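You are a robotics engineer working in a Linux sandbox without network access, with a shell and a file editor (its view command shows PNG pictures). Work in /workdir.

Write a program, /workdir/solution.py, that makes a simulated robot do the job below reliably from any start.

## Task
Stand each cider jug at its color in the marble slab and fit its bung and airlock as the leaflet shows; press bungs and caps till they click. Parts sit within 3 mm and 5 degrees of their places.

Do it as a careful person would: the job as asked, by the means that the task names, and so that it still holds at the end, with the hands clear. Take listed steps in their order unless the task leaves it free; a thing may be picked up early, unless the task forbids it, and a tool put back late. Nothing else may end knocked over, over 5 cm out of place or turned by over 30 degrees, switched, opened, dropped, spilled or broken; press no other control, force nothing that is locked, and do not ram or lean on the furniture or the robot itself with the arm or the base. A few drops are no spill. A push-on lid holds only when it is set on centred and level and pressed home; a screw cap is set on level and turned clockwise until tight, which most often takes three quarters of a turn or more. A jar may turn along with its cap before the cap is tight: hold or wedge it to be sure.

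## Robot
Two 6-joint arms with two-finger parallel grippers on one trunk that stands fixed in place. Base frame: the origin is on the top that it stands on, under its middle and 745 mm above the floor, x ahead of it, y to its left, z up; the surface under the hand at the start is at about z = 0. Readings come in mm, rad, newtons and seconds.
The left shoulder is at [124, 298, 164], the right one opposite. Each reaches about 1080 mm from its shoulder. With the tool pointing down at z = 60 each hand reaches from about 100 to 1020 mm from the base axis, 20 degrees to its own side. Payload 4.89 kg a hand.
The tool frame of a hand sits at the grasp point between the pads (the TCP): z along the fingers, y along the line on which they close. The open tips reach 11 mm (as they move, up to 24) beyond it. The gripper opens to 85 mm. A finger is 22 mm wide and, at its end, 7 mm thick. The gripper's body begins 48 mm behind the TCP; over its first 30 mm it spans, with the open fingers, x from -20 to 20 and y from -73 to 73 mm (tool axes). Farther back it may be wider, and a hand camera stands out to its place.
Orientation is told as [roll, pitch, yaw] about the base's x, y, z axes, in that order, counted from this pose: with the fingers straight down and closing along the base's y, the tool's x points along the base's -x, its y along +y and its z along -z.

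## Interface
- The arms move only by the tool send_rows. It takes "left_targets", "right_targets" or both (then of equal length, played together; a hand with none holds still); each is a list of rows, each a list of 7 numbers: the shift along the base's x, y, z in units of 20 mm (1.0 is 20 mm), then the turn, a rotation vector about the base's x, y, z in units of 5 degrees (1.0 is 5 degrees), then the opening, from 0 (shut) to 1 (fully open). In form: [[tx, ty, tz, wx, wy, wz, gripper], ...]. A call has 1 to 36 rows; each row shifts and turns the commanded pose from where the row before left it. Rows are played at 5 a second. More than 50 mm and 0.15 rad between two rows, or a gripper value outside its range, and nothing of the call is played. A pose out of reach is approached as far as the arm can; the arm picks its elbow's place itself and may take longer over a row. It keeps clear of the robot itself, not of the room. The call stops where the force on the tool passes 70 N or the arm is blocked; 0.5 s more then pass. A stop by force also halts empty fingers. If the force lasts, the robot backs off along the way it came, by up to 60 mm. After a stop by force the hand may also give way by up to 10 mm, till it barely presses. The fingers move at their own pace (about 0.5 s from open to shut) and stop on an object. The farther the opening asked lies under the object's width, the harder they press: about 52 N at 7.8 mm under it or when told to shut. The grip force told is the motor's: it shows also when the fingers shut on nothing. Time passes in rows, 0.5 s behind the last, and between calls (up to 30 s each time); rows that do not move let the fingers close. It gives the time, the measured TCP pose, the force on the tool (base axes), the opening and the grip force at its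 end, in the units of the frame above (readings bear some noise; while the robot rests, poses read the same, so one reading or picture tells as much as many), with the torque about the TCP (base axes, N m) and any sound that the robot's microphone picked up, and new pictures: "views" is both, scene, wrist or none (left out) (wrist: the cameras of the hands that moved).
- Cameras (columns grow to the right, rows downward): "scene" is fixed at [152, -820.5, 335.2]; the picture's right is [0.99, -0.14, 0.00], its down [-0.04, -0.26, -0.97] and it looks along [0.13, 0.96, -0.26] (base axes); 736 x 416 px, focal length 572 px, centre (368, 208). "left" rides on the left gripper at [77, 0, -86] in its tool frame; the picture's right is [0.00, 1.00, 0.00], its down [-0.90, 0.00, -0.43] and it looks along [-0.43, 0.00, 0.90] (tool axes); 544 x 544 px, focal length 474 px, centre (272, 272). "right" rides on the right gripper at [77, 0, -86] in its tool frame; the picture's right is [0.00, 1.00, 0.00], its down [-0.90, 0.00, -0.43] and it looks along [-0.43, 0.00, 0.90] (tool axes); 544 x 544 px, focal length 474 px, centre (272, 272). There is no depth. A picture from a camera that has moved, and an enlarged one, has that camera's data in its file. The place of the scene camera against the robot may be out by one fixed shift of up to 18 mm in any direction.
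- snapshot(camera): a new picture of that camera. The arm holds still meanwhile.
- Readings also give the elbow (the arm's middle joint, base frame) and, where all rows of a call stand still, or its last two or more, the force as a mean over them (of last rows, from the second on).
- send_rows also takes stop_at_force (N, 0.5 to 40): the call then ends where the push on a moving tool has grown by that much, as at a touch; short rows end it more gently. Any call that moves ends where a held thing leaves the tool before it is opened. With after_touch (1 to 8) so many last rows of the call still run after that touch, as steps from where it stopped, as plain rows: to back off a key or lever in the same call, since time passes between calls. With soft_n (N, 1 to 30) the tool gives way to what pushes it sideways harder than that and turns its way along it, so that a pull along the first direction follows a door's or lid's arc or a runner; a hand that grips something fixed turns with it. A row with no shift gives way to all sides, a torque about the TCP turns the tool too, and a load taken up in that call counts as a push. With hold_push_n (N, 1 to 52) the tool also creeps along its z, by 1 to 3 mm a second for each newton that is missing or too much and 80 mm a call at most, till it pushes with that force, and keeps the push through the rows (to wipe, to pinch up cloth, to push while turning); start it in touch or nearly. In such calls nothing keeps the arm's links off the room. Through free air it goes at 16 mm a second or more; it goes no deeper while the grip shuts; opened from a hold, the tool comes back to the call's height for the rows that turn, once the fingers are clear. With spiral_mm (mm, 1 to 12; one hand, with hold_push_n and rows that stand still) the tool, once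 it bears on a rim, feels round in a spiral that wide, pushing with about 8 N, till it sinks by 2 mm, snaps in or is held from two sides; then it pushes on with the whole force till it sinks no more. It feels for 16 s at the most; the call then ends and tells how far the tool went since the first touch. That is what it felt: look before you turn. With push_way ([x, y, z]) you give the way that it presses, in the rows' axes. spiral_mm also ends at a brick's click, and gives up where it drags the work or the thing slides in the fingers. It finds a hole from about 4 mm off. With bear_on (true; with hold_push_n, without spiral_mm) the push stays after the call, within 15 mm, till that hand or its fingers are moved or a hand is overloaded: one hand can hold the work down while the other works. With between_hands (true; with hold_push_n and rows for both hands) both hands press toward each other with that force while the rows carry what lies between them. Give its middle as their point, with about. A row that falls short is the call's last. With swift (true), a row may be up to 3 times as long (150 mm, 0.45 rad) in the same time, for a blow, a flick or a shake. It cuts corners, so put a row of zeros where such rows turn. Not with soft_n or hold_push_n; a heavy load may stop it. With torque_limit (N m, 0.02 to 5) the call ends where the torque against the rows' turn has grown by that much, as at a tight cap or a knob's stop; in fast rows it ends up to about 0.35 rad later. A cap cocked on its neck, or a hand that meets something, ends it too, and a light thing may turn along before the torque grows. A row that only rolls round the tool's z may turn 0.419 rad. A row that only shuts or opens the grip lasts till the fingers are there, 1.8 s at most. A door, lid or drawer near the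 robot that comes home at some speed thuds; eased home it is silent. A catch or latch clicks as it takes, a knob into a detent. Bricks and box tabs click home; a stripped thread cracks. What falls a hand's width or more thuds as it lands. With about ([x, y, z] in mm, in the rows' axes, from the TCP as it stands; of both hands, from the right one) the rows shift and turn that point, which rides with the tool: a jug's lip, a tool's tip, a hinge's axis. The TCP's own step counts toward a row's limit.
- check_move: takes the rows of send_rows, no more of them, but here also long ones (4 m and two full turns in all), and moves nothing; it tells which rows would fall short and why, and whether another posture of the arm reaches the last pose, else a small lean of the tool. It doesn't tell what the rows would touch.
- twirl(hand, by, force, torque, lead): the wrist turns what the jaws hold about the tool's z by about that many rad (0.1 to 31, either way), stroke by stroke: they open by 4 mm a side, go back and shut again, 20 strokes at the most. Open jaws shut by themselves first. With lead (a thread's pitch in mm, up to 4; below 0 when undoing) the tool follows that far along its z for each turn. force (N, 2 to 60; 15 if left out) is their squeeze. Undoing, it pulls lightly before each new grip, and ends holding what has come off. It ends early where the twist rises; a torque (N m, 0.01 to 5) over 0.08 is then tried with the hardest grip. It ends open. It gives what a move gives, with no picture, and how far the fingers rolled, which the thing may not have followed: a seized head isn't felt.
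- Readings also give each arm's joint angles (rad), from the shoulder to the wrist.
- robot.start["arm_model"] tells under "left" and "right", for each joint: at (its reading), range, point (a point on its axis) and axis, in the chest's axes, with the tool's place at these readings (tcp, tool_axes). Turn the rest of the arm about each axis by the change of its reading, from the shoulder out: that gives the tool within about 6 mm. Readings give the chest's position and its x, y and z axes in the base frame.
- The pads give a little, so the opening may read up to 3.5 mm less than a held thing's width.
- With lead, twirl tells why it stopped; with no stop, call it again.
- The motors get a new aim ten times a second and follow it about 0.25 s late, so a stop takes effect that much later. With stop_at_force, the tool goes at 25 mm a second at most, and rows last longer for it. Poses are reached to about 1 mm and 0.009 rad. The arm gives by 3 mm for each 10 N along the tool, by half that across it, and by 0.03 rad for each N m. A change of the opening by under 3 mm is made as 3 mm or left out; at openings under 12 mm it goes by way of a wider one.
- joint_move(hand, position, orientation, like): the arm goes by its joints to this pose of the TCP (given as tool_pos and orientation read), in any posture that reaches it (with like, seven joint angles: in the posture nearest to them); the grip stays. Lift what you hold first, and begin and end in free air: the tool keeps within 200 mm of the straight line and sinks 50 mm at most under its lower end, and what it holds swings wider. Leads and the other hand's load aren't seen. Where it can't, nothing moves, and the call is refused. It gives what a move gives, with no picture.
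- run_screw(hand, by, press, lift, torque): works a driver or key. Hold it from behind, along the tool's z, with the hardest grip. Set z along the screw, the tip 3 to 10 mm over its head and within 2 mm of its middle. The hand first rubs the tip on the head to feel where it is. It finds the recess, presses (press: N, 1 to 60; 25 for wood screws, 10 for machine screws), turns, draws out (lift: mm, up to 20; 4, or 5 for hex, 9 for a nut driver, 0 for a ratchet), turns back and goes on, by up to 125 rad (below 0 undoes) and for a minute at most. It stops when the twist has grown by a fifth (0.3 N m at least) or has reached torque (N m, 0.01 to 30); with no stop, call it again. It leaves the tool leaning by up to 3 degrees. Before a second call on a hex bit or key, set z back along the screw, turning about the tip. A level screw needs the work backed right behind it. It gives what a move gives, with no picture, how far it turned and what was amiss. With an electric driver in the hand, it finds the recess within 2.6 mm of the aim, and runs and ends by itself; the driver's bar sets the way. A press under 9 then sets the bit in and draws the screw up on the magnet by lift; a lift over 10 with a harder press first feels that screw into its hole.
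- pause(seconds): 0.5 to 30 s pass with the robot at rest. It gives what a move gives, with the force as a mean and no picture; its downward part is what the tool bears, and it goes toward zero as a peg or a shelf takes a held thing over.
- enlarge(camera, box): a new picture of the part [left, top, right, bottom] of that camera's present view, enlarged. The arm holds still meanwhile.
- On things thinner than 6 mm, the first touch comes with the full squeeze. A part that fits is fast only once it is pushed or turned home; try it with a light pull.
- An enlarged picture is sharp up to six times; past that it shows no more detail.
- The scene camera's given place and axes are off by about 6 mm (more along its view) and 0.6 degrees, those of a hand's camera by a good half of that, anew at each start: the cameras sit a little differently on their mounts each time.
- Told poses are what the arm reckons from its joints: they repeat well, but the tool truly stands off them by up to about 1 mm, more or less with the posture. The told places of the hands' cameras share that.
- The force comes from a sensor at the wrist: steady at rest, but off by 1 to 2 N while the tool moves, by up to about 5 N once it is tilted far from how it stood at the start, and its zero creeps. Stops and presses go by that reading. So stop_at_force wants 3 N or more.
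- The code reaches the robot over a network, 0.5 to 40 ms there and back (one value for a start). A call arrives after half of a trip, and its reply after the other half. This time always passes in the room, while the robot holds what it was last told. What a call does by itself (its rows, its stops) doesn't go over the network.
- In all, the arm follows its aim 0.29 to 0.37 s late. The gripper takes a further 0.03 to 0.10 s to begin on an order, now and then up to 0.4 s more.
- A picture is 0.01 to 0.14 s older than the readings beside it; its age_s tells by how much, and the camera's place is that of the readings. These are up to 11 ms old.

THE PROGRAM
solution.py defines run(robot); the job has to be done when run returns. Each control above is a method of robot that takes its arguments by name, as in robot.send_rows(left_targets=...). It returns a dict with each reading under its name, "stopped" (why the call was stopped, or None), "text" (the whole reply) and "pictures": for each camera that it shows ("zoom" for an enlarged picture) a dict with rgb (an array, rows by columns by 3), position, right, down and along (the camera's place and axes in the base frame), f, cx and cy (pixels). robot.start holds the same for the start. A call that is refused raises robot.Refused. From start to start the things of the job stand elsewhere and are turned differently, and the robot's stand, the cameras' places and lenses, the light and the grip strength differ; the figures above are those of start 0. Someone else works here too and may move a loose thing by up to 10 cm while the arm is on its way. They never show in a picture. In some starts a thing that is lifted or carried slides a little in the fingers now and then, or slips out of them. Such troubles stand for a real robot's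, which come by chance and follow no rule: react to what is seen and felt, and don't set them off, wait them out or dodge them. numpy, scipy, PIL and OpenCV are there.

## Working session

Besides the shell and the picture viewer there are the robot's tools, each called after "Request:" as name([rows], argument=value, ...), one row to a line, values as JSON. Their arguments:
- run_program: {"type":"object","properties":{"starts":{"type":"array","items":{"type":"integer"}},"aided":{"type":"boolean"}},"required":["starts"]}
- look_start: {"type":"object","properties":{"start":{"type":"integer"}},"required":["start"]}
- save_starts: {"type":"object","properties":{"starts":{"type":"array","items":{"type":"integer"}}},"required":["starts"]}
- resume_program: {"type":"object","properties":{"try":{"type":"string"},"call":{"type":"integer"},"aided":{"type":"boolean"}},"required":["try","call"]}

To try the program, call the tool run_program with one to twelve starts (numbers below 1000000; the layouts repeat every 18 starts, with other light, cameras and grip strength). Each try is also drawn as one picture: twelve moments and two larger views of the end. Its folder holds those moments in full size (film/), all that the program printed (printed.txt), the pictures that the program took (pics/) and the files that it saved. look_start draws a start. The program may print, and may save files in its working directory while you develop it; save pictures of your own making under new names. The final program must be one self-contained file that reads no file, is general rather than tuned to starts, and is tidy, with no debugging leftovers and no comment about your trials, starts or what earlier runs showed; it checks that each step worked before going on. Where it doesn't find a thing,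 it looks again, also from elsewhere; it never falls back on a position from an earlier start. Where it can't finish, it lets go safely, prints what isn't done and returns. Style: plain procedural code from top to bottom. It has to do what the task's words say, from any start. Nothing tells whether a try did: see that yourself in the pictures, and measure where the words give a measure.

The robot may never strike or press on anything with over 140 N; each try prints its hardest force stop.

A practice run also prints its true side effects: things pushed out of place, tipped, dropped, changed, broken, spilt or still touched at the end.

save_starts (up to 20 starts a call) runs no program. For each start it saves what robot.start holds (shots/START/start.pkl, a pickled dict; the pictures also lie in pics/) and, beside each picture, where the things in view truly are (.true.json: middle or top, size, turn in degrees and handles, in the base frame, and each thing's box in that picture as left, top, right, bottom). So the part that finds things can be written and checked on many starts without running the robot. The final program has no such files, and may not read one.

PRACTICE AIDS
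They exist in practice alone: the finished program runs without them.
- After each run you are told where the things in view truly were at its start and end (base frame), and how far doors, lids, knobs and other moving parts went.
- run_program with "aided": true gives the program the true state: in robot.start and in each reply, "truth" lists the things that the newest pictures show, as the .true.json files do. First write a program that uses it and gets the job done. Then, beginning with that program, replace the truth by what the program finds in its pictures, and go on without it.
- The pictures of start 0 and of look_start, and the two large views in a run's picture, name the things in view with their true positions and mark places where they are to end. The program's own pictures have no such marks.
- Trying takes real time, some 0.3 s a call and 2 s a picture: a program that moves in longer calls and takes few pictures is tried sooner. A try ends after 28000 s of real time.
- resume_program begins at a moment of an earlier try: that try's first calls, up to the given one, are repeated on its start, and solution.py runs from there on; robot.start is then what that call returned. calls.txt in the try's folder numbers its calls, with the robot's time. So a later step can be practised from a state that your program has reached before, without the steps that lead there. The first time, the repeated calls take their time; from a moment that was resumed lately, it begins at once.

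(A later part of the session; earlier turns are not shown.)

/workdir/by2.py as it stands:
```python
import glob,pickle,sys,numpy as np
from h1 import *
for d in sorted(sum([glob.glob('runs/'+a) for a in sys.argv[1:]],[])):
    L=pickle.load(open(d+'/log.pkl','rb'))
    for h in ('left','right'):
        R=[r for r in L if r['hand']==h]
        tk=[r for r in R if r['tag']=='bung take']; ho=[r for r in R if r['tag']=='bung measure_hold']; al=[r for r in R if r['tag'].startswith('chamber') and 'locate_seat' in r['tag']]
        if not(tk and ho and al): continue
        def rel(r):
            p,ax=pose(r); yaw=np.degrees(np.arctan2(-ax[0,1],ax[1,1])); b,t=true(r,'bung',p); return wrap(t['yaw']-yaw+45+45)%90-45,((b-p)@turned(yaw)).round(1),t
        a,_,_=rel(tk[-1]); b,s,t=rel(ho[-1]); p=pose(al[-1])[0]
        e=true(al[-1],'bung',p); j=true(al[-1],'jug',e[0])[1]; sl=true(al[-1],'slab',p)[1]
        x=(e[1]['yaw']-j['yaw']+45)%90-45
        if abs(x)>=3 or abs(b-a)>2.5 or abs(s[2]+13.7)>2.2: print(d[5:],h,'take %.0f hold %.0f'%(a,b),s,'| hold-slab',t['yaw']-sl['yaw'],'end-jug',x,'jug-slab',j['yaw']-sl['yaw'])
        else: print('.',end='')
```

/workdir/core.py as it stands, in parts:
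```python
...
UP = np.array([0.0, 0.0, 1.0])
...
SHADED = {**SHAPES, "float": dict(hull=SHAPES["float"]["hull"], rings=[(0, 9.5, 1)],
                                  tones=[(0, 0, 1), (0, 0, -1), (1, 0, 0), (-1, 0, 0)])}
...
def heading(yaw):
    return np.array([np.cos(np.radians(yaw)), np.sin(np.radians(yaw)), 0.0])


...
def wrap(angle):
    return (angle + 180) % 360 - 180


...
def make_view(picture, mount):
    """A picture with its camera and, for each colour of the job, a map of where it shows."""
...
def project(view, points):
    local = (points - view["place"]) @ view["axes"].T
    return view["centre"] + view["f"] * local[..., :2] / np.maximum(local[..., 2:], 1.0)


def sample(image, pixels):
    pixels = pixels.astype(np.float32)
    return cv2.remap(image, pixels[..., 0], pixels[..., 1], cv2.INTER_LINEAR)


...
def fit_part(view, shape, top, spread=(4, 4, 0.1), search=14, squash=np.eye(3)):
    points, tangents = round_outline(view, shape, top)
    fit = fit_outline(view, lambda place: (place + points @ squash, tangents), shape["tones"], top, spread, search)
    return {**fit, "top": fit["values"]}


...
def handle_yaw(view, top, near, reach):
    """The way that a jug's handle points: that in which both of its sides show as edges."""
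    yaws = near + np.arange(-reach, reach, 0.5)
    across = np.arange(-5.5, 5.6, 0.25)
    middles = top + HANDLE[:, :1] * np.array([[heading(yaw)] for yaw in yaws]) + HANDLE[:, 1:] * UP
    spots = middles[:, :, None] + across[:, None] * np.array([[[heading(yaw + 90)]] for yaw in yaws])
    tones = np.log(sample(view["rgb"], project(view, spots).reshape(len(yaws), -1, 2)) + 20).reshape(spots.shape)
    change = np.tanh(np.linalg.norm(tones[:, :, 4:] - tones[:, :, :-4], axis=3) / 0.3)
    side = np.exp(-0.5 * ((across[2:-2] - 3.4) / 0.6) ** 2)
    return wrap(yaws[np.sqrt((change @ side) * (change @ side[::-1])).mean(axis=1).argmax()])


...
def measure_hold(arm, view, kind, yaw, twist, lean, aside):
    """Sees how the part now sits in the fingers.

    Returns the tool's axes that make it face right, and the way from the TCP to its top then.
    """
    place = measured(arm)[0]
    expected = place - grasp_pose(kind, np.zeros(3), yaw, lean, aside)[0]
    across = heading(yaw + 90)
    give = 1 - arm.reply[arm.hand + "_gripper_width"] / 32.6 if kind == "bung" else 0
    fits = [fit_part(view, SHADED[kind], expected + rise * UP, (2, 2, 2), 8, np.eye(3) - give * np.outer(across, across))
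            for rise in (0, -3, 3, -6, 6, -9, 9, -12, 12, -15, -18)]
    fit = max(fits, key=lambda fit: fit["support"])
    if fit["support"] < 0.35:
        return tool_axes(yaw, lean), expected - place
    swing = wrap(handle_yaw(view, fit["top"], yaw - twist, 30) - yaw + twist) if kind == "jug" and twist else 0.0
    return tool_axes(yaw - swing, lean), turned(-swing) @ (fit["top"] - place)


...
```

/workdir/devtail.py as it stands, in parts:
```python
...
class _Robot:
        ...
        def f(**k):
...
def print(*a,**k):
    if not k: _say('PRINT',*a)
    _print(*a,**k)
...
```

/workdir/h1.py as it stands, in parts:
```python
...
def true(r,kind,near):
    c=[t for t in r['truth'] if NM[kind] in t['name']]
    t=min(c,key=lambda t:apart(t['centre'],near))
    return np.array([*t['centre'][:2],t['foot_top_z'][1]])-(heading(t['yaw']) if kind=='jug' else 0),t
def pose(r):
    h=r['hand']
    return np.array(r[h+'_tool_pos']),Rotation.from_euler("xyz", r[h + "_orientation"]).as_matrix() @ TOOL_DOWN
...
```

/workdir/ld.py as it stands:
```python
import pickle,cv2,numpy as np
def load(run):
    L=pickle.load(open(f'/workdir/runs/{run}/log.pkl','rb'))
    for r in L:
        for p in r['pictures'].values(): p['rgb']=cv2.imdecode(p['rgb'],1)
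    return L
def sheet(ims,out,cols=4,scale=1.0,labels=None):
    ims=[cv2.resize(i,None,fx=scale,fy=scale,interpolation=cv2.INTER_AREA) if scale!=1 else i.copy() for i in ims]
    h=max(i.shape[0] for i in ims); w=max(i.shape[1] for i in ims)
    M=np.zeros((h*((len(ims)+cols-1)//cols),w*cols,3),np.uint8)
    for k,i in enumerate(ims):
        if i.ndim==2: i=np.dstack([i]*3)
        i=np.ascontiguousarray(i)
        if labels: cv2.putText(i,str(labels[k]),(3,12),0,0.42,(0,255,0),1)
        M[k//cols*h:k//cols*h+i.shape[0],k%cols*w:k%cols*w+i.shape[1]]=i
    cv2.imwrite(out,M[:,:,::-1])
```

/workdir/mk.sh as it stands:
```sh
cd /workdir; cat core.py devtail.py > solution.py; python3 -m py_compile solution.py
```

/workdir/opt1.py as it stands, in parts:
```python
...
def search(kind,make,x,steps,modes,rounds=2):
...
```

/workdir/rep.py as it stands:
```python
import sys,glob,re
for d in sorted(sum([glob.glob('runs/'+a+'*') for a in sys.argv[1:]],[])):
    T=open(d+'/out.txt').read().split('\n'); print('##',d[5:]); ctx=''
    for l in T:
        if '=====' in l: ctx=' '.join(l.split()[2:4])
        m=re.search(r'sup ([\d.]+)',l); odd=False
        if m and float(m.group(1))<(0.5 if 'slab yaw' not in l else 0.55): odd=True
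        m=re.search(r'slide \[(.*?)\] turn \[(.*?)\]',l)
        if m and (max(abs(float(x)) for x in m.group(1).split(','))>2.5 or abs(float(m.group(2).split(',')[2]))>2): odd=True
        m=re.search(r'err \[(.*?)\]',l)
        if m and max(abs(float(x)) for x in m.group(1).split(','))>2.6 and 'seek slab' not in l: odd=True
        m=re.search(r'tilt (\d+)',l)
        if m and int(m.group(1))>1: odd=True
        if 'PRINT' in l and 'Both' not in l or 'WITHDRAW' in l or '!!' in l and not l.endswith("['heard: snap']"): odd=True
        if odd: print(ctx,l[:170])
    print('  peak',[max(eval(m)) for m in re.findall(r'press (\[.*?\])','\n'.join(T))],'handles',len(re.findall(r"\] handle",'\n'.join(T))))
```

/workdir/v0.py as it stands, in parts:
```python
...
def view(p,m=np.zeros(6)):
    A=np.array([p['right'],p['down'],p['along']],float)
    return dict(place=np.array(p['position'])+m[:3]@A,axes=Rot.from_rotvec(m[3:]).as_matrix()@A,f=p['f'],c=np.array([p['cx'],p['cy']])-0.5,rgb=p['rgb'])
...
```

```bash
cd /workdir && for s in 022_start16 038_start54 038_start63 022_start13 022_start14; do echo "## $s"; grep -B6 -A4 "slipped out" runs/$s/out.txt | cut -c1-190; done | head -120
```

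```text
## 022_start16
[131] ===== left bung call 111
[134] #31 seek bung [259.6, 359.5, 60.0] sup 0.72 err [1.6, 1.5, -0.0] tyaw -98.0 tilt 0 
[134] grasp (45, 4) facing -97.5
[138] #32 close [0.5, -1.0, 0.0] sup 0.70 err [2.1, 0.5, 0.0] tyaw -98.0 tilt 0
[142]    !! ['stopped in row 3 (left hand): the held thing left the tool; the commanded pose is now the measured o']
[144]    !! ['stopped in row 3 (left hand): the held thing left the tool; the commanded pose is now the measured o']
[144] PRINT left arm, place part bung - it slipped out of the fingers
[148] #33 seek bung [261.4, 360.6, 60.0] sup 0.80 err [1.4, 1.6, 0.0] tyaw -98.0 tilt 0 
[148] grasp (45, 4) facing -96.7
[152] #34 close [-0.2, -0.8, 0.0] sup 0.72 err [1.2, 0.8, 0.0] tyaw -98.0 tilt 0
[163] #35 seek jug in the slab [366.4, 6.5, 148.0] sup 0.84 err [1.9, 0.6, 0.0] tyaw -58.0 tilt 0 
--
[342] #59 close [0.0, 0.0, 0.0] sup 0.65 err [1.2, 0.7, 0.0] tyaw -58.0 tilt 0
[346] ===== right float call 292
[349] #61 seek float [363.7, -300.9, 49.0] sup 0.92 err [-0.3, 1.1, 0.0] tyaw -94.0 tilt 0 
[349] grasp (45, 0) facing -93.7
[353] #62 close [0.5, -0.9, 0.0] sup 0.93 err [0.1, 0.3, 0.0] tyaw -94.0 tilt 0
[362]    !! ['heard: thud', 'stopped in row 4 (right hand): the held thing left the tool; the commanded pose is now the measured ']
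[362] PRINT right arm, place part float - it slipped out of the fingers
[380] PRINT right arm, place part float - the float is not to be seen
[397] PRINT right arm, place part float - the float is not to be seen
[414] PRINT right arm, place part float - the float is not to be seen
[417] ===== left cap call 395
## 038_start54
[58] #18 seek jug [367.8, 396.4, 154.0] sup 0.88 err [1.4, 0.6, -0.0] tyaw -50.0 tilt 0 
[58] handle -49.5 err [1.4, 0.6, -0.0] tyaw -50.0 tilt 0
[58] grasp [180, 0, 0] facing -49.5
[64] #19 close [-0.3, 0.3, 0.0] sup 0.68 err [1.2, 0.9, -0.0] tyaw -50.0 tilt 0
[64] handle -51.0 err [1.2, 0.9, -0.0] tyaw -50.0 tilt 0
[72]    !! ['stopped in row 4 (left hand): the held thing left the tool; the commanded pose is now the measured o']
[72] PRINT left arm, place part jug - it slipped out of the fingers
[77] #20 seek jug [376.8, 399.9, 153.9] sup 0.91 err [0.6, 1.3, -0.1] tyaw -38.0 tilt 0 
[77] handle -37.0 err [0.6, 1.3, -0.1] tyaw -38.0 tilt 0
[77] grasp [180, 0, 0] facing -37.0
[83] #21 close [-0.4, -0.0, 0.0] sup 0.70 err [0.2, 1.3, -0.1] tyaw -38.0 tilt 0
[83] handle -38.0 err [0.2, 1.3, -0.1] tyaw -38.0 tilt 0
[91]    !! ['stopped in row 4 (left hand): the held thing left the tool; the commanded pose is now the measured o']
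[91] PRINT left arm, place part jug - it slipped out of the fingers
[96] #22 seek jug [373.8, 403.0, 153.9] sup 0.89 err [0.6, 1.5, -0.1] tyaw -31.0 tilt 0 
[96] handle -30.5 err [0.6, 1.5, -0.1] tyaw -31.0 tilt 0
[96] grasp [180, 0, 0] facing -30.5
[103] #23 close [-0.1, -0.2, 0.0] sup 0.73 err [0.6, 1.3, -0.1] tyaw -31.0 tilt 0
## 038_start63
[376] #59 close [-0.0, 0.0, 0.0] sup 0.72 err [2.0, 0.6, 0.0] tyaw -95.0 tilt 0
[378] ===== right float call 306
[382] #61 seek float [367.4, -151.2, 49.0] sup 0.93 err [0.4, -0.2, 0.0] tyaw -90.0 tilt 0 
[382] grasp [45, 0, 0] facing -90.3
[389] #62 close [0.1, -0.0, 0.0] sup 0.84 err [0.5, -0.2, 0.0] tyaw -90.0 tilt 0
[396]    !! ['stopped in row 4 (right hand): the held thing left the tool; the commanded pose is now the measured ']
[396] PRINT right arm, place part float - it slipped out of the fingers
[400] #63 seek float [369.5, -146.9, 49.0] sup 0.94 err [0.5, 0.1, 0.0] tyaw -87.0 tilt 0 
[400] grasp [45, 0, 0] facing -90.3
[406] #64 close [0.1, 0.4, 0.0] sup 0.86 err [0.6, 0.5, 0.0] tyaw -87.0 tilt 0
[418] #65 seek chamber in the slab [342.8, 244.0, 208.0] sup 0.97 err [0.8, -0.0, 0.0] tyaw -94.0 tilt 0 
## 022_start13
[297] #51 close [0.0, -0.0, 0.0] sup 0.84 err [1.2, 0.5, -0.0] tyaw -83.0 tilt 0
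[301] ===== left float call 251
[303] #53 seek float [364.0, 365.3, 49.0] sup 0.94 err [1.0, 1.3, 0.0] tyaw -90.0 tilt 0 
[303] grasp (45, 0) facing -90.4
[307] #54 close [0.2, -0.3, 0.0] sup 0.94 err [1.2, 1.0, 0.0] tyaw -90.0 tilt 0
[314]    !! ['stopped in row 4 (left hand): the held thing left the tool; the commanded pose is now the measured o']
[314] PRINT left arm, place part float - it slipped out of the fingers
[317] #55 seek float [362.0, 363.7, 49.0] sup 0.96 err [1.0, 1.7, 0.0] tyaw -79.0 tilt 0 
[317] grasp (45, 0) facing -90.4
[321] #56 close [0.3, -0.5, 0.0] sup 0.99 err [1.3, 1.2, 0.0] tyaw -79.0 tilt 0
[332] #57 seek chamber in the slab [314.2, 56.1, 208.0] sup 0.86 err [1.2, 0.1, 0.0] tyaw -83.0 tilt 0 
--
[415]   press [5, 11, 14] z 234.8 True
[420] ===== right cap call 362
[424] #72 seek cap [271.8, -259.2, 24.0] sup 0.76 err [0.8, -0.2, -0.0] tyaw -83.0 tilt 0 
[424] grasp (45, 0) facing -82.7
[428] #73 close [-0.1, 0.2, 0.0] sup 0.95 err [0.7, -0.1, 0.0] tyaw -83.0 tilt 0
[434]    !! ['stopped in row 4 (right hand): the held thing left the tool; the commanded pose is now the measured ']
[434] PRINT right arm, place part cap - it slipped out of the fingers
[438] #74 seek cap [272.1, -258.5, 24.0] sup 0.80 err [1.1, -0.5, 0.0] tyaw -88.0 tilt 0 
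[438] grasp (45, 0) facing -82.7
[442] #75 close [-0.5, 0.4, 0.0] sup 0.94 err [0.6, -0.1, 0.0] tyaw -88.0 tilt 0
[453] #76 seek chamber in the slab [298.9, 165.9, 208.0] sup 0.82 err [0.9, 0.9, -0.0] tyaw -83.0 tilt 0 
## 022_start14
[250] #46 seek chamber in the slab [278.9, -5.6, 208.0] sup 0.91 err [-0.1, 0.4, 0.0] tyaw -114.0 tilt 0 
[250] #46 close [-0.0, 0.0, 0.0] sup 0.91 err [-0.1, 0.4, 0.0] tyaw -114.0 tilt 0
[253] ===== right chamber call 220
[255] #47 seek chamber [270.8, -172.3, 96.0] sup 0.92 err [0.8, -0.3, 0.0] tyaw -90.0 tilt 0 
[255] grasp (45, 0) facing -89.6
[259] #48 close [-0.4, -0.4, -0.0] sup 0.98 err [0.4, -0.7, 0.0] tyaw -90.0 tilt 0
[264] PRINT right arm, place part chamber - it slipped out of the fingers
[268]    !! ['heard: thud']
[268] #49 seek chamber [271.1, -172.7, 96.0] sup 0.93 err [1.1, 0.3, 0.0] tyaw -86.0 tilt 0 
[268] grasp (45, 0) facing -89.6
[272] #50 close [-0.4, -0.5, -0.0] sup 0.98 err [0.7, -0.2, 0.0] tyaw -86.0 tilt 0
```

```bash
cd /workdir && head -3 runs/038_start63/calls.txt | cut -c1-300; for s in "038_start63 388 398" "048_start65 428 438" "038_start54 63 74" "022_start16 352 364" "035_start38 426 436"; do set -- $s; echo "## $1"; python3 - <<EOF
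import re
for l in open('runs/$1/calls.txt'):
    m=re.search(r'([\d.]+) s',l)
    if m and $2<=float(m.group(1))<=$3: print(l.strip()[:200])
EOF
done
```

```text
1 0.9 s send_rows
2 2.1 s send_rows
3 3.0 s send_rows
## 038_start63
316 388.9 s send_rows
317 388.9 s snapshot
318 389.9 s send_rows
319 391.9 s send_rows
320 393.4 s send_rows
321 394.7 s send_rows
322 396.0 s send_rows
323 397.9 s send_rows
324 398.0 s check_move
## 048_start65
365 430.3 s send_rows
366 430.3 s snapshot
367 431.2 s send_rows
368 432.7 s send_rows
369 434.4 s send_rows
370 435.7 s send_rows
## 038_start54
57 63.6 s send_rows
58 64.5 s send_rows
59 64.5 s snapshot
60 65.4 s send_rows
61 67.4 s send_rows
62 68.9 s send_rows
63 70.2 s send_rows
64 71.6 s send_rows
65 72.5 s send_rows
66 72.5 s check_move
## 022_start16
301 353.0 s send_rows
302 353.0 s snapshot
303 354.2 s send_rows
304 355.7 s send_rows
305 357.4 s send_rows
306 358.8 s send_rows
307 361.1 s send_rows
308 361.1 s check_move
309 362.5 s send_rows
310 363.4 s send_rows
311 363.4 s check_move
## 035_start38
367 428.4 s send_rows
368 428.4 s snapshot
369 429.3 s send_rows
370 430.8 s send_rows
371 432.6 s send_rows
372 434.1 s send_rows
```

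```bash
cd /workdir && cat h1.py | head -30; cat > vt.py <<'EOF'
import glob,pickle,sys,cv2,numpy as np
from core import *
from h1 import true,pose
def vent_turn(view, top, yaw, radii):
    angles = np.arange(0, 360, 2)
    rings = top + np.array([[radius * heading(yaw + angle) for angle in angles] for radius in radii])
    darkness = -sample(view["rgb"], project(view, rings))[..., 0].min(axis=0)
    z=darkness @ np.exp(8j * np.radians(angles))
    return np.degrees(np.angle(z)) / 8, abs(z)/abs(darkness.sum())
E=[]
for d in sorted(glob.glob('runs/03[258]_start*')+glob.glob('runs/048_start*')+glob.glob('runs/026_start*')):
    L=pickle.load(open(d+'/log.pkl','rb'))
    for r in L:
        if r['tag']!='cap measure_hold': continue
        h=r['hand']; p=dict(r['pictures'][h]); p['rgb']=cv2.imdecode(p['rgb'],1); v=make_view(p,r['mount'])
        pl,ax=pose(r); b,t=true(r,'cap',pl)
        fit=max((fit_part(v,SHADED['cap'],b+k*UP,(2,2,2),8) for k in(0,-3,3)),key=lambda f:f['support'])
        E.append([vent_turn(v,fit['top'],t['yaw'],R) for R in ((10,11,12,13),(10.5,11,11.5,12,12.5),np.arange(9,14.1,.5))])
        if abs(E[-1][0][0])>2.5: print(d,h,np.round(E[-1],3).tolist(),round(fit['support'],2),t['tilt'])
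E=np.array(E); print(len(E),E[:,:,0].mean(0),E[:,:,0].std(0),abs(E[:,:,0]).max(0),E[:,:,1].min(0),np.median(E[:,:,1],0))
EOF
python3 vt.py
```

```text
import sys,time
from ld import *
import core
from core import *
NM={'jug':'stoneware','bung':'bung','chamber':'chamber','float':'float','cap':'airlock cap','slab':'slab'}
def true(r,kind,near):
    c=[t for t in r['truth'] if NM[kind] in t['name']]
    t=min(c,key=lambda t:apart(t['centre'],near))
    return np.array([*t['centre'][:2],t['foot_top_z'][1]])-(heading(t['yaw']) if kind=='jug' else 0),t
def pose(r):
    h=r['hand']
    return np.array(r[h+'_tool_pos']),Rotation.from_euler("xyz", r[h + "_orientation"]).as_matrix() @ TOOL_DOWN
def draw(view,fit,z=2,half=130,c=None):
    im=cv2.resize(view['picture']['rgb'],None,fx=z,fy=z,interpolation=cv2.INTER_CUBIC)
    im=(255*(im/255.)**0.7).astype(np.uint8)
    for e,g in zip(fit['edges'],fit['good']):
        cv2.circle(im,tuple(int(round(v)) for v in (e+0.5)*z-0.5),1,(0,255,0) if g>0.5 else (255,0,255),-1)
    c=((fit['edges'].max(0)+fit['edges'].min(0))/2*z).astype(int)
    im=cv2.copyMakeBorder(im,half*z,half*z,half*z,half*z,0)
    return im[c[1]:c[1]+2*half*z,c[0]:c[0]+2*half*z]
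if __name__=='__main__':
  L=load(sys.argv[1]); ims=[];lab=[]
  for i,r in enumerate(L):
    if 'measure_hold' not in r['tag']: continue
    kind=r['tag'].split()[0]
    view=make_view(r['pictures'][r['hand']],r['mount'])
    p,ax=pose(r); yaw=np.degrees(np.arctan2(-ax[0,1],ax[1,1])); lean=np.degrees(np.arcsin(ax[2,0]))
    exp=p-grasp_pose(kind,np.zeros(3),yaw,lean)[0]
    tr,t=true(r,kind,exp)
    out=[]
79 [-0.0036496   0.00130816 -0.02113264] [0.40478556 0.40551821 0.42462657] [1.09455842 1.12997273 1.06015145] [0.07405642 0.07763941 0.06777209] [0.10504528 0.10833024 0.10287205]
```

```bash
cd /workdir && cp core.py core_048.py && python3 - <<'EOF'
s=open('core.py').read()
a='''    return wrap(yaws[np.sqrt((change @ side) * (change @ side[::-1])).mean(axis=1).argmax()])
'''
assert a in s
s=s.replace(a,a+'''

def vent_turn(view, top, yaw):
    """How far a cap's ring of eight vents is turned from a yaw."""
    angles = np.arange(0, 360, 2)
    rings = top + np.array([[radius * heading(yaw + angle) for angle in angles] for radius in (10, 11, 12, 13)])
    darkness = -sample(view["rgb"], project(view, rings))[..., 0].min(axis=0)
    return np.degrees(np.angle(darkness @ np.exp(8j * np.radians(angles)))) / 8
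''')
a='''    swing = wrap(handle_yaw(view, fit["top"], yaw - twist, 30) - yaw + twist) if kind == "jug" and twist else 0.0
'''
assert a in s
s=s.replace(a,'''    swing = vent_turn(view, fit["top"], yaw) if kind == "cap" else 0.0
    if kind == "jug" and twist:
        swing = wrap(handle_yaw(view, fit["top"], yaw - twist, 30) - yaw + twist)
''')
open('core.py','w').write(s)
EOF
./mk.sh; awk 'length>130' core.py; python3 -m pyflakes core.py 2>&1 | head
```

```text
python3.13: No module named pyflakes
```

Request:
run_program(starts=[72,73,74,75,76,77,78,79,80,81], aided=true)

```text
start 72: the program ran to its end; ended at 402 s after 404 calls; force stops 0; side effects: none; picture: runs/049_start72/film.png
truly, at the start (base frame, mm): marble jug slab middle [269.0, 53.0, 9.0], turned -85.0 degrees; brown stoneware jug middle [370.0, -196.0, 83.0], turned -55.0 degrees; airlock chamber middle [270.0, -172.0, 55.0], turned -90.0 degrees; airlock float middle [370.0, -300.0, 31.0], turned -90.0 degrees; blue stoneware jug middle [367.0, 395.0, 83.0], turned -50.0 degrees; airlock float middle [375.0, 291.0, 31.0], turned -85.0 degrees; rubber bung middle [270.0, -235.0, 46.0], turned -90.0 degrees; airlock cap middle [275.0, -308.0, 18.0], turned -90.0 degrees; rubber bung middle [270.0, 348.0, 46.0], turned -85.0 degrees; airlock cap middle [281.0, 275.0, 18.0], turned -85.0 degrees; airlock leaflet middle [608.0, 93.0, 133.0], turned -86.0 degrees; blue jug board middle [326.0, 347.0, 24.0], turned -85.0 degrees; brown jug board middle [325.0, -240.0, 24.0], turned -90.0 degrees
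truly, at the end (base frame, mm): marble jug slab middle [269.0, 53.0, 9.0], turned -85.0 degrees; airlock chamber middle [264.0, 110.0, 167.0], turned -86.0 degrees; airlock float middle [265.0, 111.0, 182.0], turned -85.0 degrees; blue stoneware jug middle [445.0, 205.0, 39.0], turned -51.0 degrees; airlock chamber middle [264.0, 410.0, 55.0], turned -85.0 degrees; airlock float middle [408.0, 84.0, 11.0], turned 176.0 degrees; airlock cap middle [264.0, 110.0, 205.0], turned -85.0 degrees; rubber bung middle [268.0, 347.0, 46.0], turned -86.0 degrees; airlock cap middle [280.0, 275.0, 18.0], turned -85.0 degrees; small green t-shirt middle [317.0, -526.0, 32.0], its own corners (two of the hem, then the upper outer ends) [[241.0, -531.0, 2.0], [311.0, -523.0, 1.0], [370.0, -620.0, 1.0], [264.0, -456.0, 1.0]], the middle of its top edge [409.0, -552.0, 2.0], 20% lying open; blue jug board middle [324.0, 347.0, 24.0], turned -85.0 degrees; brown jug board middle [325.0, -240.0, 24.0], turned -90.0 degrees
left arm, place part jug - it slipped out of the fingers
left arm, place part jug - the jug is not to be seen
left arm, place part jug - the jug is not to be seen
left arm, place part jug - the jug is not to be seen
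left arm, place part jug - the jug is not to be seen
left arm, place part jug - the jug is not to be seen
Not done: blue jug, blue bung, blue chamber, blue float, blue cap

start 73: the program ran to its end; ended at 507 s after 413 calls; force stops 0; side effects: none; picture: runs/049_start73/film.png
truly, at the start (base frame, mm): marble jug slab middle [328.0, 62.0, 9.0], turned -65.0 degrees; brown stoneware jug middle [370.0, -196.0, 83.0], turned -55.0 degrees; airlock chamber middle [270.0, -172.0, 55.0], turned -90.0 degrees; airlock float middle [370.0, -300.0, 31.0], turned -90.0 degrees; blue stoneware jug middle [374.0, 387.0, 83.0], turned -57.0 degrees; airlock chamber middle [274.0, 414.0, 55.0], turned -92.0 degrees; airlock float middle [370.0, 282.0, 31.0], turned -92.0 degrees; rubber bung middle [270.0, -235.0, 46.0], turned -90.0 degrees; airlock cap middle [275.0, -308.0, 18.0], turned -90.0 degrees; rubber bung middle [272.0, 351.0, 46.0], turned -92.0 degrees; airlock cap middle [274.0, 278.0, 18.0], turned -92.0 degrees; airlock leaflet middle [591.0, 9.0, 133.0], turned -99.0 degrees; blue jug board middle [327.0, 344.0, 24.0], turned -92.0 degrees; brown jug board middle [325.0, -240.0, 24.0], turned -90.0 degrees
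truly, at the end (base frame, mm): marble jug slab middle [328.0, 62.0, 9.0], turned -65.0 degrees; brown stoneware jug middle [306.0, 112.0, 77.0], turned -64.0 degrees; airlock chamber middle [306.0, 114.0, 167.0], turned -65.0 degrees; airlock float middle [306.0, 114.0, 182.0], turned -66.0 degrees; blue stoneware jug middle [352.0, 11.0, 77.0], turned -65.0 degrees; airlock chamber middle [352.0, 11.0, 168.0], turned -65.0 degrees; airlock float middle [352.0, 11.0, 182.0], turned -65.0 degrees; rubber bung middle [306.0, 113.0, 146.0], turned -66.0 degrees; airlock cap middle [306.0, 114.0, 205.0], turned -65.0 degrees; rubber bung middle [352.0, 11.0, 147.0], turned -66.0 degrees; airlock cap middle [352.0, 11.0, 206.0], turned -65.0 degrees; small green t-shirt middle [317.0, -526.0, 32.0], its own corners (two of the hem, then the upper outer ends) [[241.0, -531.0, 2.0], [311.0, -523.0, 1.0], [370.0, -620.0, 1.0], [264.0, -456.0, 1.0]], the middle of its top edge [409.0, -552.0, 2.0], 20% lying open; blue jug board middle [327.0, 344.0, 24.0], turned -92.0 degrees; brown jug board middle [325.0, -240.0, 24.0], turned -90.0 degrees
Both jugs stand in the slab with bungs and airlocks fitted.

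start 74: the program ran to its end; ended at 517 s after 439 calls; force stops 0; side effects: none; picture: runs/049_start74/film.png
truly, at the start (base frame, mm): marble jug slab middle [270.0, 65.0, 9.0], turned -80.0 degrees; brown stoneware jug middle [375.0, -194.0, 83.0], turned -57.0 degrees; airlock chamber middle [276.0, -166.0, 55.0], turned -92.0 degrees; airlock float middle [370.0, -298.0, 31.0], turned -92.0 degrees; blue stoneware jug middle [362.0, 389.0, 83.0], turned -54.0 degrees; airlock chamber middle [261.0, 410.0, 55.0], turned -89.0 degrees; airlock float middle [364.0, 284.0, 31.0], turned -89.0 degrees; rubber bung middle [273.0, -229.0, 46.0], turned -92.0 degrees; airlock cap middle [275.0, -302.0, 18.0], turned -92.0 degrees; rubber bung middle [263.0, 347.0, 46.0], turned -89.0 degrees; airlock cap middle [269.0, 274.0, 18.0], turned -89.0 degrees; airlock leaflet middle [608.0, -68.0, 133.0], turned -89.0 degrees; blue jug board middle [318.0, 343.0, 24.0], turned -89.0 degrees; brown jug board middle [328.0, -236.0, 24.0], turned -92.0 degrees
truly, at the end (base frame, mm): marble jug slab middle [270.0, 65.0, 9.0], turned -80.0 degrees; brown stoneware jug middle [260.0, 119.0, 77.0], turned -80.0 degrees; airlock chamber middle [260.0, 120.0, 167.0], turned -80.0 degrees; airlock float middle [260.0, 119.0, 182.0], turned -81.0 degrees; blue stoneware jug middle [279.0, 9.0, 77.0], turned -81.0 degrees; airlock chamber middle [280.0, 9.0, 167.0], turned -80.0 degrees; airlock float middle [280.0, 9.0, 182.0], turned -80.0 degrees; rubber bung middle [260.0, 120.0, 146.0], turned -80.0 degrees; airlock cap middle [260.0, 120.0, 205.0], turned -80.0 degrees; rubber bung middle [279.0, 9.0, 146.0], turned -82.0 degrees; airlock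 cap middle [280.0, 9.0, 205.0], turned -80.0 degrees; small green t-shirt middle [317.0, -526.0, 32.0], its own corners (two of the hem, then the upper outer ends) [[241.0, -531.0, 2.0], [311.0, -523.0, 1.0], [370.0, -620.0, 1.0], [264.0, -456.0, 1.0]], the middle of its top edge [409.0, -552.0, 2.0], 20% lying open; blue jug board middle [318.0, 343.0, 24.0], turned -89.0 degrees; brown jug board middle [328.0, -236.0, 24.0], turned -92.0 degrees
Both jugs stand in the slab with bungs and airlocks fitted.

start 75: the program ran to its end; ended at 493 s after 413 calls; force stops 0; side effects: none; picture: runs/049_start75/film.png
truly, at the start (base frame, mm): marble jug slab middle [315.0, 88.0, 9.0], turned -79.0 degrees; brown stoneware jug middle [366.0, -191.0, 83.0], turned -51.0 degrees; airlock chamber middle [264.0, -174.0, 55.0], turned -86.0 degrees; airlock float middle [373.0, -296.0, 31.0], turned -86.0 degrees; blue stoneware jug middle [367.0, 418.0, 83.0], turned -52.0 degrees; airlock float middle [371.0, 314.0, 31.0], turned -87.0 degrees; rubber bung middle [269.0, -237.0, 46.0], turned -86.0 degrees; airlock cap middle [278.0, -310.0, 18.0], turned -86.0 degrees; airlock cap middle [277.0, 301.0, 18.0], turned -87.0 degrees; airlock leaflet middle [586.0, 59.0, 133.0], turned -101.0 degrees; brown jug board middle [324.0, -239.0, 24.0], turned -86.0 degrees
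truly, at the end (base frame, mm): marble jug slab middle [315.0, 88.0, 9.0], turned -79.0 degrees; brown stoneware jug middle [304.0, 143.0, 77.0], turned -77.0 degrees; airlock chamber middle [304.0, 143.0, 167.0], turned -79.0 degrees; airlock float middle [305.0, 143.0, 182.0], turned -78.0 degrees; blue stoneware jug middle [324.0, 34.0, 77.0], turned -79.0 degrees; airlock chamber middle [325.0, 35.0, 167.0], turned -79.0 degrees; airlock float middle [325.0, 34.0, 182.0], turned -79.0 degrees; rubber bung middle [304.0, 143.0, 146.0], turned -78.0 degrees; airlock cap middle [305.0, 143.0, 205.0], turned -79.0 degrees; rubber bung middle [324.0, 34.0, 146.0], turned -79.0 degrees; airlock cap middle [325.0, 35.0, 205.0], turned -79.0 degrees; small green t-shirt middle [317.0, -526.0, 32.0], its own corners (two of the hem, then the upper outer ends) [[241.0, -531.0, 2.0], [311.0, -523.0, 1.0], [370.0, -620.0, 1.0], [264.0, -456.0, 1.0]], the middle of its top edge [409.0, -552.0, 2.0], 20% lying open; blue jug board middle [324.0, 372.0, 24.0], turned -87.0 degrees; brown jug board middle [324.0, -239.0, 24.0], turned -86.0 degrees
Both jugs stand in the slab with bungs and airlocks fitted.

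start 76: the program ran to its end; ended at 532 s after 431 calls; force stops 0; side effects: none; picture: runs/049_start76/film.png
truly, at the start (base frame, mm): marble jug slab middle [274.0, 108.0, 9.0], turned -106.0 degrees; brown stoneware jug middle [370.0, -146.0, 83.0], turned -55.0 degrees; airlock chamber middle [270.0, -122.0, 55.0], turned -90.0 degrees; airlock float middle [370.0, -250.0, 31.0], turned -90.0 degrees; blue stoneware jug middle [380.0, 466.0, 83.0], turned -56.0 degrees; airlock float middle [377.0, 362.0, 31.0], turned -91.0 degrees; rubber bung middle [270.0, -185.0, 46.0], turned -90.0 degrees; airlock cap middle [275.0, -258.0, 18.0], turned -90.0 degrees; airlock cap middle [282.0, 356.0, 18.0], turned -91.0 degrees; airlock leaflet middle [594.0, 145.0, 133.0], turned -96.0 degrees; brown jug board middle [325.0, -190.0, 24.0], turned -90.0 degrees
truly, at the end (base frame, mm): marble jug slab middle [274.0, 108.0, 9.0], turned -106.0 degrees; brown stoneware jug middle [290.0, 161.0, 77.0], turned -104.0 degrees; airlock chamber middle [290.0, 162.0, 167.0], turned -106.0 degrees; airlock float middle [290.0, 162.0, 182.0], turned -107.0 degrees; blue stoneware jug middle [258.0, 55.0, 77.0], turned -104.0 degrees; airlock chamber middle [258.0, 55.0, 167.0], turned -106.0 degrees; airlock float middle [259.0, 55.0, 182.0], turned -106.0 degrees; rubber bung middle [290.0, 162.0, 146.0], turned -104.0 degrees; airlock cap middle [290.0, 162.0, 205.0], turned -106.0 degrees; rubber bung middle [258.0, 55.0, 146.0], turned -104.0 degrees; airlock cap middle [259.0, 55.0, 205.0], turned -106.0 degrees; small green t-shirt middle [317.0, -476.0, 32.0], its own corners (two of the hem, then the upper outer ends) [[241.0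, -481.0, 2.0], [311.0, -473.0, 1.0], [370.0, -570.0, 1.0], [264.0, -406.0, 1.0]], the middle of its top edge [409.0, -502.0, 2.0], 20% lying open; blue jug board middle [334.0, 423.0, 24.0], turned -91.0 degrees
Both jugs stand in the slab with bungs and airlocks fitted.

start 77: the program ran to its end; ended at 531 s after 434 calls; force stops 0; side effects: none; picture: runs/049_start77/film.png
truly, at the start (base frame, mm): marble jug slab middle [269.0, 123.0, 9.0], turned -83.0 degrees; brown stoneware jug middle [370.0, -146.0, 83.0], turned -55.0 degrees; airlock chamber middle [270.0, -122.0, 55.0], turned -90.0 degrees; airlock float middle [370.0, -250.0, 31.0], turned -90.0 degrees; blue stoneware jug middle [379.0, 441.0, 83.0], turned -63.0 degrees; airlock chamber middle [283.0, 479.0, 55.0], turned -98.0 degrees; airlock float middle [363.0, 338.0, 31.0], turned -98.0 degrees; rubber bung middle [270.0, -185.0, 46.0], turned -90.0 degrees; airlock cap middle [275.0, -258.0, 18.0], turned -90.0 degrees; rubber bung middle [274.0, 417.0, 46.0], turned -98.0 degrees; airlock cap middle [268.0, 344.0, 18.0], turned -98.0 degrees; airlock leaflet middle [606.0, 112.0, 133.0], turned -86.0 degrees; brown jug board middle [325.0, -190.0, 24.0], turned -90.0 degrees
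truly, at the end (base frame, mm): marble jug slab middle [269.0, 123.0, 9.0], turned -83.0 degrees; brown stoneware jug middle [263.0, 179.0, 77.0], turned -83.0 degrees; airlock chamber middle [263.0, 180.0, 167.0], turned -83.0 degrees; airlock float middle [264.0, 179.0, 182.0], turned -84.0 degrees; blue stoneware jug middle [276.0, 67.0, 77.0], turned -84.0 degrees; airlock chamber middle [276.0, 67.0, 167.0], turned -83.0 degrees; airlock float middle [277.0, 66.0, 182.0], turned -84.0 degrees; rubber bung middle [263.0, 179.0, 146.0], turned -83.0 degrees; airlock cap middle [263.0, 180.0, 205.0], turned -83.0 degrees; rubber bung middle [276.0, 67.0, 146.0], turned -87.0 degrees; airlock cap middle [276.0, 67.0, 205.0], turned -83.0 degrees; small green t-shirt middle [317.0, -476.0, 32.0], its own corners (two of the hem, then the upper outer ends) [[241.0, -481.0, 2.0], [311.0, -473.0, 1.0], [370.0, -570.0, 1.0], [264.0, -406.0, 1.0]], the middle of its top edge [409.0, -502.0, 2.0], 20% lying open; blue jug board middle [327.0, 403.0, 24.0], turned -98.0 degrees
Both jugs stand in the slab with bungs and airlocks fitted.

start 78: the program ran to its end; ended at 509 s after 419 calls; force stops 0; side effects: none; picture: runs/049_start78/film.png
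truly, at the start (base frame, mm): marble jug slab middle [312.0, 80.0, 9.0], turned -88.0 degrees; brown stoneware jug middle [355.0, -183.0, 83.0], turned -50.0 degrees; airlock chamber middle [253.0, -168.0, 55.0], turned -85.0 degrees; airlock float middle [364.0, -287.0, 31.0], turned -85.0 degrees; blue stoneware jug middle [379.0, 408.0, 83.0], turned -60.0 degrees; airlock chamber middle [281.0, 440.0, 55.0], turned -95.0 degrees; airlock float middle [369.0, 304.0, 31.0], turned -95.0 degrees; rubber bung middle [258.0, -231.0, 46.0], turned -85.0 degrees; airlock cap middle [270.0, -303.0, 18.0], turned -85.0 degrees; rubber bung middle [275.0, 377.0, 46.0], turned -95.0 degrees; airlock cap middle [274.0, 304.0, 18.0], turned -95.0 degrees; airlock leaflet middle [581.0, 33.0, 133.0], turned -97.0 degrees; blue jug board middle [330.0, 367.0, 24.0], turned -95.0 degrees; brown jug board middle [314.0, -231.0, 24.0], turned -85.0 degrees
truly, at the end (base frame, mm): marble jug slab middle [312.0, 80.0, 9.0], turned -88.0 degrees; brown stoneware jug middle [311.0, 135.0, 77.0], turned -88.0 degrees; airlock chamber middle [311.0, 136.0, 167.0], turned -88.0 degrees; airlock float middle [311.0, 136.0, 182.0], turned -89.0 degrees; blue stoneware jug middle [314.0, 24.0, 77.0], turned -89.0 degrees; airlock chamber middle [315.0, 24.0, 167.0], turned -88.0 degrees; airlock float middle [314.0, 26.0, 182.0], turned -80.0 degrees; rubber bung middle [311.0, 136.0, 146.0], turned -89.0 degrees; airlock cap middle [311.0, 136.0, 205.0], turned -88.0 degrees; rubber bung middle [314.0, 24.0, 146.0], turned -89.0 degrees; airlock cap middle [315.0, 24.0, 205.0], turned -88.0 degrees; small green t-shirt middle [317.0, -526.0, 32.0], its own corners (two of the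 hem, then the upper outer ends) [[241.0, -531.0, 2.0], [311.0, -523.0, 1.0], [370.0, -620.0, 1.0], [264.0, -456.0, 1.0]], the middle of its top edge [409.0, -552.0, 2.0], 20% lying open; blue jug board middle [330.0, 367.0, 24.0], turned -95.0 degrees; brown jug board middle [314.0, -231.0, 24.0], turned -85.0 degrees
left arm, place part cap - it is no longer where it was seen
Both jugs stand in the slab with bungs and airlocks fitted.

start 79: the program ran to its end; ended at 533 s after 448 calls; force stops 0; side effects: none; picture: runs/049_start79/film.png
truly, at the start (base frame, mm): marble jug slab middle [279.0, 100.0, 9.0], turned -66.0 degrees; brown stoneware jug middle [370.0, -146.0, 83.0], turned -55.0 degrees; airlock chamber middle [270.0, -122.0, 55.0], turned -90.0 degrees; airlock float middle [370.0, -250.0, 31.0], turned -90.0 degrees; blue stoneware jug middle [368.0, 443.0, 83.0], turned -54.0 degrees; airlock float middle [369.0, 339.0, 31.0], turned -89.0 degrees; rubber bung middle [270.0, -185.0, 46.0], turned -90.0 degrees; airlock cap middle [275.0, -258.0, 18.0], turned -90.0 degrees; rubber bung middle [268.0, 402.0, 46.0], turned -89.0 degrees; airlock cap middle [274.0, 329.0, 18.0], turned -89.0 degrees; airlock leaflet middle [588.0, 3.0, 133.0], turned -97.0 degrees; brown jug board middle [325.0, -190.0, 24.0], turned -90.0 degrees
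truly, at the end (base frame, mm): marble jug slab middle [279.0, 100.0, 9.0], turned -66.0 degrees; brown stoneware jug middle [257.0, 152.0, 77.0], turned -66.0 degrees; airlock chamber middle [256.0, 153.0, 167.0], turned -66.0 degrees; airlock float middle [257.0, 153.0, 182.0], turned -66.0 degrees; blue stoneware jug middle [303.0, 49.0, 77.0], turned -66.0 degrees; airlock chamber middle [303.0, 49.0, 167.0], turned -66.0 degrees; airlock float middle [304.0, 49.0, 182.0], turned -66.0 degrees; rubber bung middle [256.0, 152.0, 146.0], turned -70.0 degrees; airlock cap middle [257.0, 153.0, 205.0], turned -65.0 degrees; rubber bung middle [303.0, 49.0, 146.0], turned -66.0 degrees; airlock cap middle [304.0, 49.0, 205.0], turned -66.0 degrees; small green t-shirt middle [317.0, -476.0, 32.0], its own corners (two of the hem, then the upper outer ends) [[241.0, -481.0, 2.0], [311.0, -473.0, 1.0], [370.0, -570.0, 1.0], [264.0, -406.0, 1.0]], the middle of its top edge [409.0, -502.0, 2.0], 20% lying open; blue jug board middle [323.0, 398.0, 24.0], turned -89.0 degrees
Both jugs stand in the slab with bungs and airlocks fitted.

start 80: the program ran to its end; ended at 526 s after 437 calls; force stops 0; side effects: none; picture: runs/049_start80/film.png
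truly, at the start (base frame, mm): marble jug slab middle [297.0, 77.0, 9.0], turned -87.0 degrees; airlock chamber middle [270.0, -172.0, 55.0], turned -90.0 degrees; blue stoneware jug middle [364.0, 413.0, 83.0], turned -57.0 degrees; airlock chamber middle [264.0, 440.0, 55.0], turned -92.0 degrees; airlock float middle [359.0, 309.0, 31.0], turned -92.0 degrees; rubber bung middle [262.0, 378.0, 46.0], turned -92.0 degrees; airlock cap middle [264.0, 304.0, 18.0], turned -92.0 degrees; airlock leaflet middle [581.0, 77.0, 133.0], turned -100.0 degrees; brown jug board middle [325.0, -240.0, 24.0], turned -90.0 degrees
truly, at the end (base frame, mm): marble jug slab middle [297.0, 77.0, 9.0], turned -87.0 degrees; brown stoneware jug middle [293.0, 134.0, 77.0], turned -86.0 degrees; airlock chamber middle [293.0, 135.0, 167.0], turned -88.0 degrees; airlock float middle [294.0, 133.0, 182.0], turned -88.0 degrees; blue stoneware jug middle [301.0, 20.0, 77.0], turned -86.0 degrees; airlock chamber middle [301.0, 21.0, 167.0], turned -87.0 degrees; airlock float middle [302.0, 19.0, 182.0], turned -89.0 degrees; rubber bung middle [293.0, 135.0, 146.0], turned -88.0 degrees; airlock cap middle [293.0, 135.0, 205.0], turned -87.0 degrees; rubber bung middle [301.0, 21.0, 146.0], turned -87.0 degrees; airlock cap middle [301.0, 21.0, 205.0], turned -87.0 degrees; small green t-shirt middle [318.0, -526.0, 32.0], its own corners (two of the hem, then the upper outer ends) [[241.0, -531.0, 2.0], [311.0, -523.0, 1.0], [370.0, -620.0, 1.0], [264.0, -456.0, 1.0]], the middle of its top edge [409.0, -551.0, 2.0], 20% lying open; blue jug board middle [316.0, 370.0, 24.0], turned -92.0 degrees; brown jug board middle [325.0, -240.0, 24.0], turned -90.0 degrees
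left arm, place part float - it is no longer where it was seen
Both jugs stand in the slab with bungs and airlocks fitted.

start 81: the program ran to its end; ended at 520 s after 425 calls; force stops 0; side effects: none; picture: runs/049_start81/film.png
truly, at the start (base frame, mm): marble jug slab middle [337.0, 189.0, 9.0], turned -94.0 degrees; brown stoneware jug middle [368.0, -47.0, 83.0], turned -55.0 degrees; airlock chamber middle [267.0, -23.0, 55.0], turned -90.0 degrees; airlock float middle [367.0, -151.0, 31.0], turned -90.0 degrees; blue stoneware jug middle [363.0, 535.0, 83.0], turned -50.0 degrees; airlock chamber middle [261.0, 549.0, 55.0], turned -85.0 degrees; airlock float middle [372.0, 431.0, 31.0], turned -85.0 degrees; rubber bung middle [267.0, -86.0, 46.0], turned -90.0 degrees; airlock cap middle [272.0, -159.0, 18.0], turned -90.0 degrees; rubber bung middle [267.0, 486.0, 46.0], turned -85.0 degrees; airlock cap middle [278.0, 414.0, 18.0], turned -85.0 degrees; airlock leaflet middle [591.0, 203.0, 133.0], turned -81.0 degrees; brown jug board middle [322.0, -91.0, 24.0], turned -90.0 degrees
truly, at the end (base frame, mm): marble jug slab middle [337.0, 189.0, 9.0], turned -94.0 degrees; brown stoneware jug middle [340.0, 244.0, 77.0], turned -95.0 degrees; airlock chamber middle [340.0, 245.0, 167.0], turned -95.0 degrees; airlock float middle [340.0, 245.0, 182.0], turned -95.0 degrees; blue stoneware jug middle [333.0, 134.0, 77.0], turned -95.0 degrees; airlock chamber middle [333.0, 135.0, 167.0], turned -95.0 degrees; airlock float middle [333.0, 137.0, 182.0], turned -93.0 degrees; rubber bung middle [340.0, 245.0, 146.0], turned -89.0 degrees; airlock cap middle [340.0, 245.0, 205.0], turned -94.0 degrees; rubber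 bung middle [333.0, 135.0, 146.0], turned -95.0 degrees; airlock cap middle [333.0, 135.0, 205.0], turned -95.0 degrees; blue jug board middle [322.0, 487.0, 24.0], turned -85.0 degrees; small green t-shirt middle [317.0, -376.0, 32.0], its own corners (two of the hem, then the upper outer ends) [[241.0, -381.0, 2.0], [311.0, -373.0, 1.0], [370.0, -470.0, 1.0], [264.0, -306.0, 1.0]], the middle of its top edge [409.0, -402.0, 2.0], 20% lying open
Both jugs stand in the slab with bungs and airlocks fitted.
```

```bash
cd /workdir && python3 rep.py 049 | cut -c1-200; python3 by2.py '049*'; echo; sed -n 8,22p runs/049_start72/out.txt | cut -c1-220; awk '$2>=60 && $2<=76' runs/049_start72/calls.txt
```

```text
## 049_start72
left jug [72]    !! ['heard: thud', 'stopped in row 4 (left hand): the held thing left the tool; the commanded pose is now the measured o']
left jug [72] PRINT left arm, place part jug - it slipped out of the fingers
left jug [91] PRINT left arm, place part jug - the jug is not to be seen
left jug [107] PRINT left arm, place part jug - the jug is not to be seen
left jug [123] PRINT left arm, place part jug - the jug is not to be seen
left jug [139] PRINT left arm, place part jug - the jug is not to be seen
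left jug [155] PRINT left arm, place part jug - the jug is not to be seen
right cap [402] PRINT Not done: blue jug, blue bung, blue chamber, blue float, blue cap
  peak [40, 24] handles 8
## 049_start73
left jug [88] #21 seek jug in the slab [352.6, 13.6, 148.0] sup 0.87 err [1.0, 2.7, 0.0] tyaw -66.0 tilt 0 
right float [401] #63 seek float in the slab [307.7, 114.4, 200.0] sup 0.81 err [2.7, 1.4, 0.0] tyaw -66.0 tilt 0 
right float [401] #63 close [0.0, 0.0, 0.0] sup 0.80 err [2.7, 1.4, 0.0] tyaw -66.0 tilt 0
  peak [27, 40, 20, 25] handles 10
## 049_start74
right jug [115] #27 hold: slide [-0.4, -0.3, -3.1] turn [0.0, 0.0, -6.5] sup 0.80 w 33.7 err [0.2, -1.2, 0.3] tyaw -73.0 tilt 0
  peak [33, 38, 27, 14] handles 12
## 049_start75
  peak [25, 32, 14, 12] handles 11
## 049_start76
  peak [20, 25, 19, 24] handles 12
## 049_start77
left jug [80] #21 hold: slide [-0.8, 0.5, -2.9] turn [0.0, 0.0, 4.0] sup 0.72 w 34.0 err [-0.5, -1.3, 0.0] tyaw -87.0 tilt 0
left cap [454] #72 hold: slide [0.3, -0.7, 1.6] turn [0.0, 0.0, 0.9] sup 0.80 w 39.3 err [-1.8, 0.3, -0.7] tyaw -84.0 tilt 2
  peak [21, 32, 16, 13] handles 12
## 049_start78
left cap [404] #66 close [0.0, 0.0, 0.0] sup 0.00 err [-72.9, -49.4, -0.0] tyaw -92.0 tilt 0
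left cap [404] PRINT left arm, place part cap - it is no longer where it was seen
left cap [432] #71 hold: slide [0.1, -0.5, 0.1] turn [0.0, 0.0, -2.7] sup 0.88 w 39.2 err [0.9, -0.4, -0.3] tyaw -86.0 tilt 0
  peak [20, 32, 19, 24] handles 10
## 049_start79
left cap [455] #73 hold: slide [0.8, -0.1, 5.5] turn [0.0, 0.0, 1.7] sup 0.88 w 38.6 err [0.3, -0.0, -0.9] tyaw -67.0 tilt 1
  peak [33, 18, 25, 17] handles 13
## 049_start80
right jug [115] #25 hold: slide [0.1, 0.2, -6.5] turn [0.0, 0.0, -3.5] sup 0.73 w 34.0 err [-0.4, -0.5, 0.3] tyaw -83.0 tilt 0
left float [338] #52 close [2.4, -2.4, 0.0] sup 0.01 err [-1.0, -82.4, 0.0] tyaw -92.0 tilt 0
left float [338] PRINT left arm, place part float - it is no longer where it was seen
right cap [500] #77 hold: slide [1.0, 0.1, -1.5] turn [-0.0, 0.0, 0.9] sup 0.76 w 39.1 err [-0.1, 0.9, -2.8] tyaw -88.0 tilt 3
  peak [43, 39, 15, 19] handles 10
## 049_start81
  peak [22, 26, 21, 26] handles 11
...049_start74 left take -0 hold -13 [  0.8  -0.5 -13.8] | hold-slab -13.0 end-jug -1.0 jug-slab -1.0
.....049_start77 left take -0 hold -10 [  0.9   0.5 -14.6] | hold-slab -10.0 end-jug -3.0 jug-slab -1.0
....049_start79 right take 0 hold -0 [ -1.3  -0.5 -14. ] | hold-slab 0.0 end-jug -4.0 jug-slab 0.0
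...049_start81 right take -1 hold -7 [  0.7   0.7 -14.8] | hold-slab -7.0 end-jug 6.0 jug-slab -1.0

[54] #17 seek jug [370.3, -195.5, 154.0] sup 0.88 err [0.8, -0.3, -0.0] tyaw -55.0 tilt 0 
[57] ===== left jug call 52
[58] #18 seek jug [366.5, 395.6, 154.0] sup 0.93 err [0.1, -0.1, -0.0] tyaw -50.0 tilt 0 
[58] handle -49.0 err [0.1, -0.1, -0.0] tyaw -50.0 tilt 0
[58] grasp [180, 0, 0] facing -49.0
[65] #19 close [0.2, -0.4, -0.0] sup 0.73 err [0.4, -0.5, -0.0] tyaw -50.0 tilt 0
[65] handle -50.0 err [0.4, -0.5, -0.0] tyaw -50.0 tilt 0
[72]    !! ['heard: thud', 'stopped in row 4 (left hand): the held thing left the tool; the commanded pose is now the measured o']
[72] PRINT left arm, place part jug - it slipped out of the fingers
[91] PRINT left arm, place part jug - the jug is not to be seen
[107] PRINT left arm, place part jug - the jug is not to be seen
[123] PRINT left arm, place part jug - the jug is not to be seen
[139] PRINT left arm, place part jug - the jug is not to be seen
[155] PRINT left arm, place part jug - the jug is not to be seen
[158] ===== right jug call 207
57 62.4 s send_rows
58 63.9 s send_rows
59 64.8 s send_rows
60 64.8 s snapshot
61 65.7 s send_rows
62 67.7 s send_rows
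63 69.3 s send_rows
64 70.6 s send_rows
65 72.2 s send_rows
66 73.1 s send_rows
67 73.1 s check_move
```

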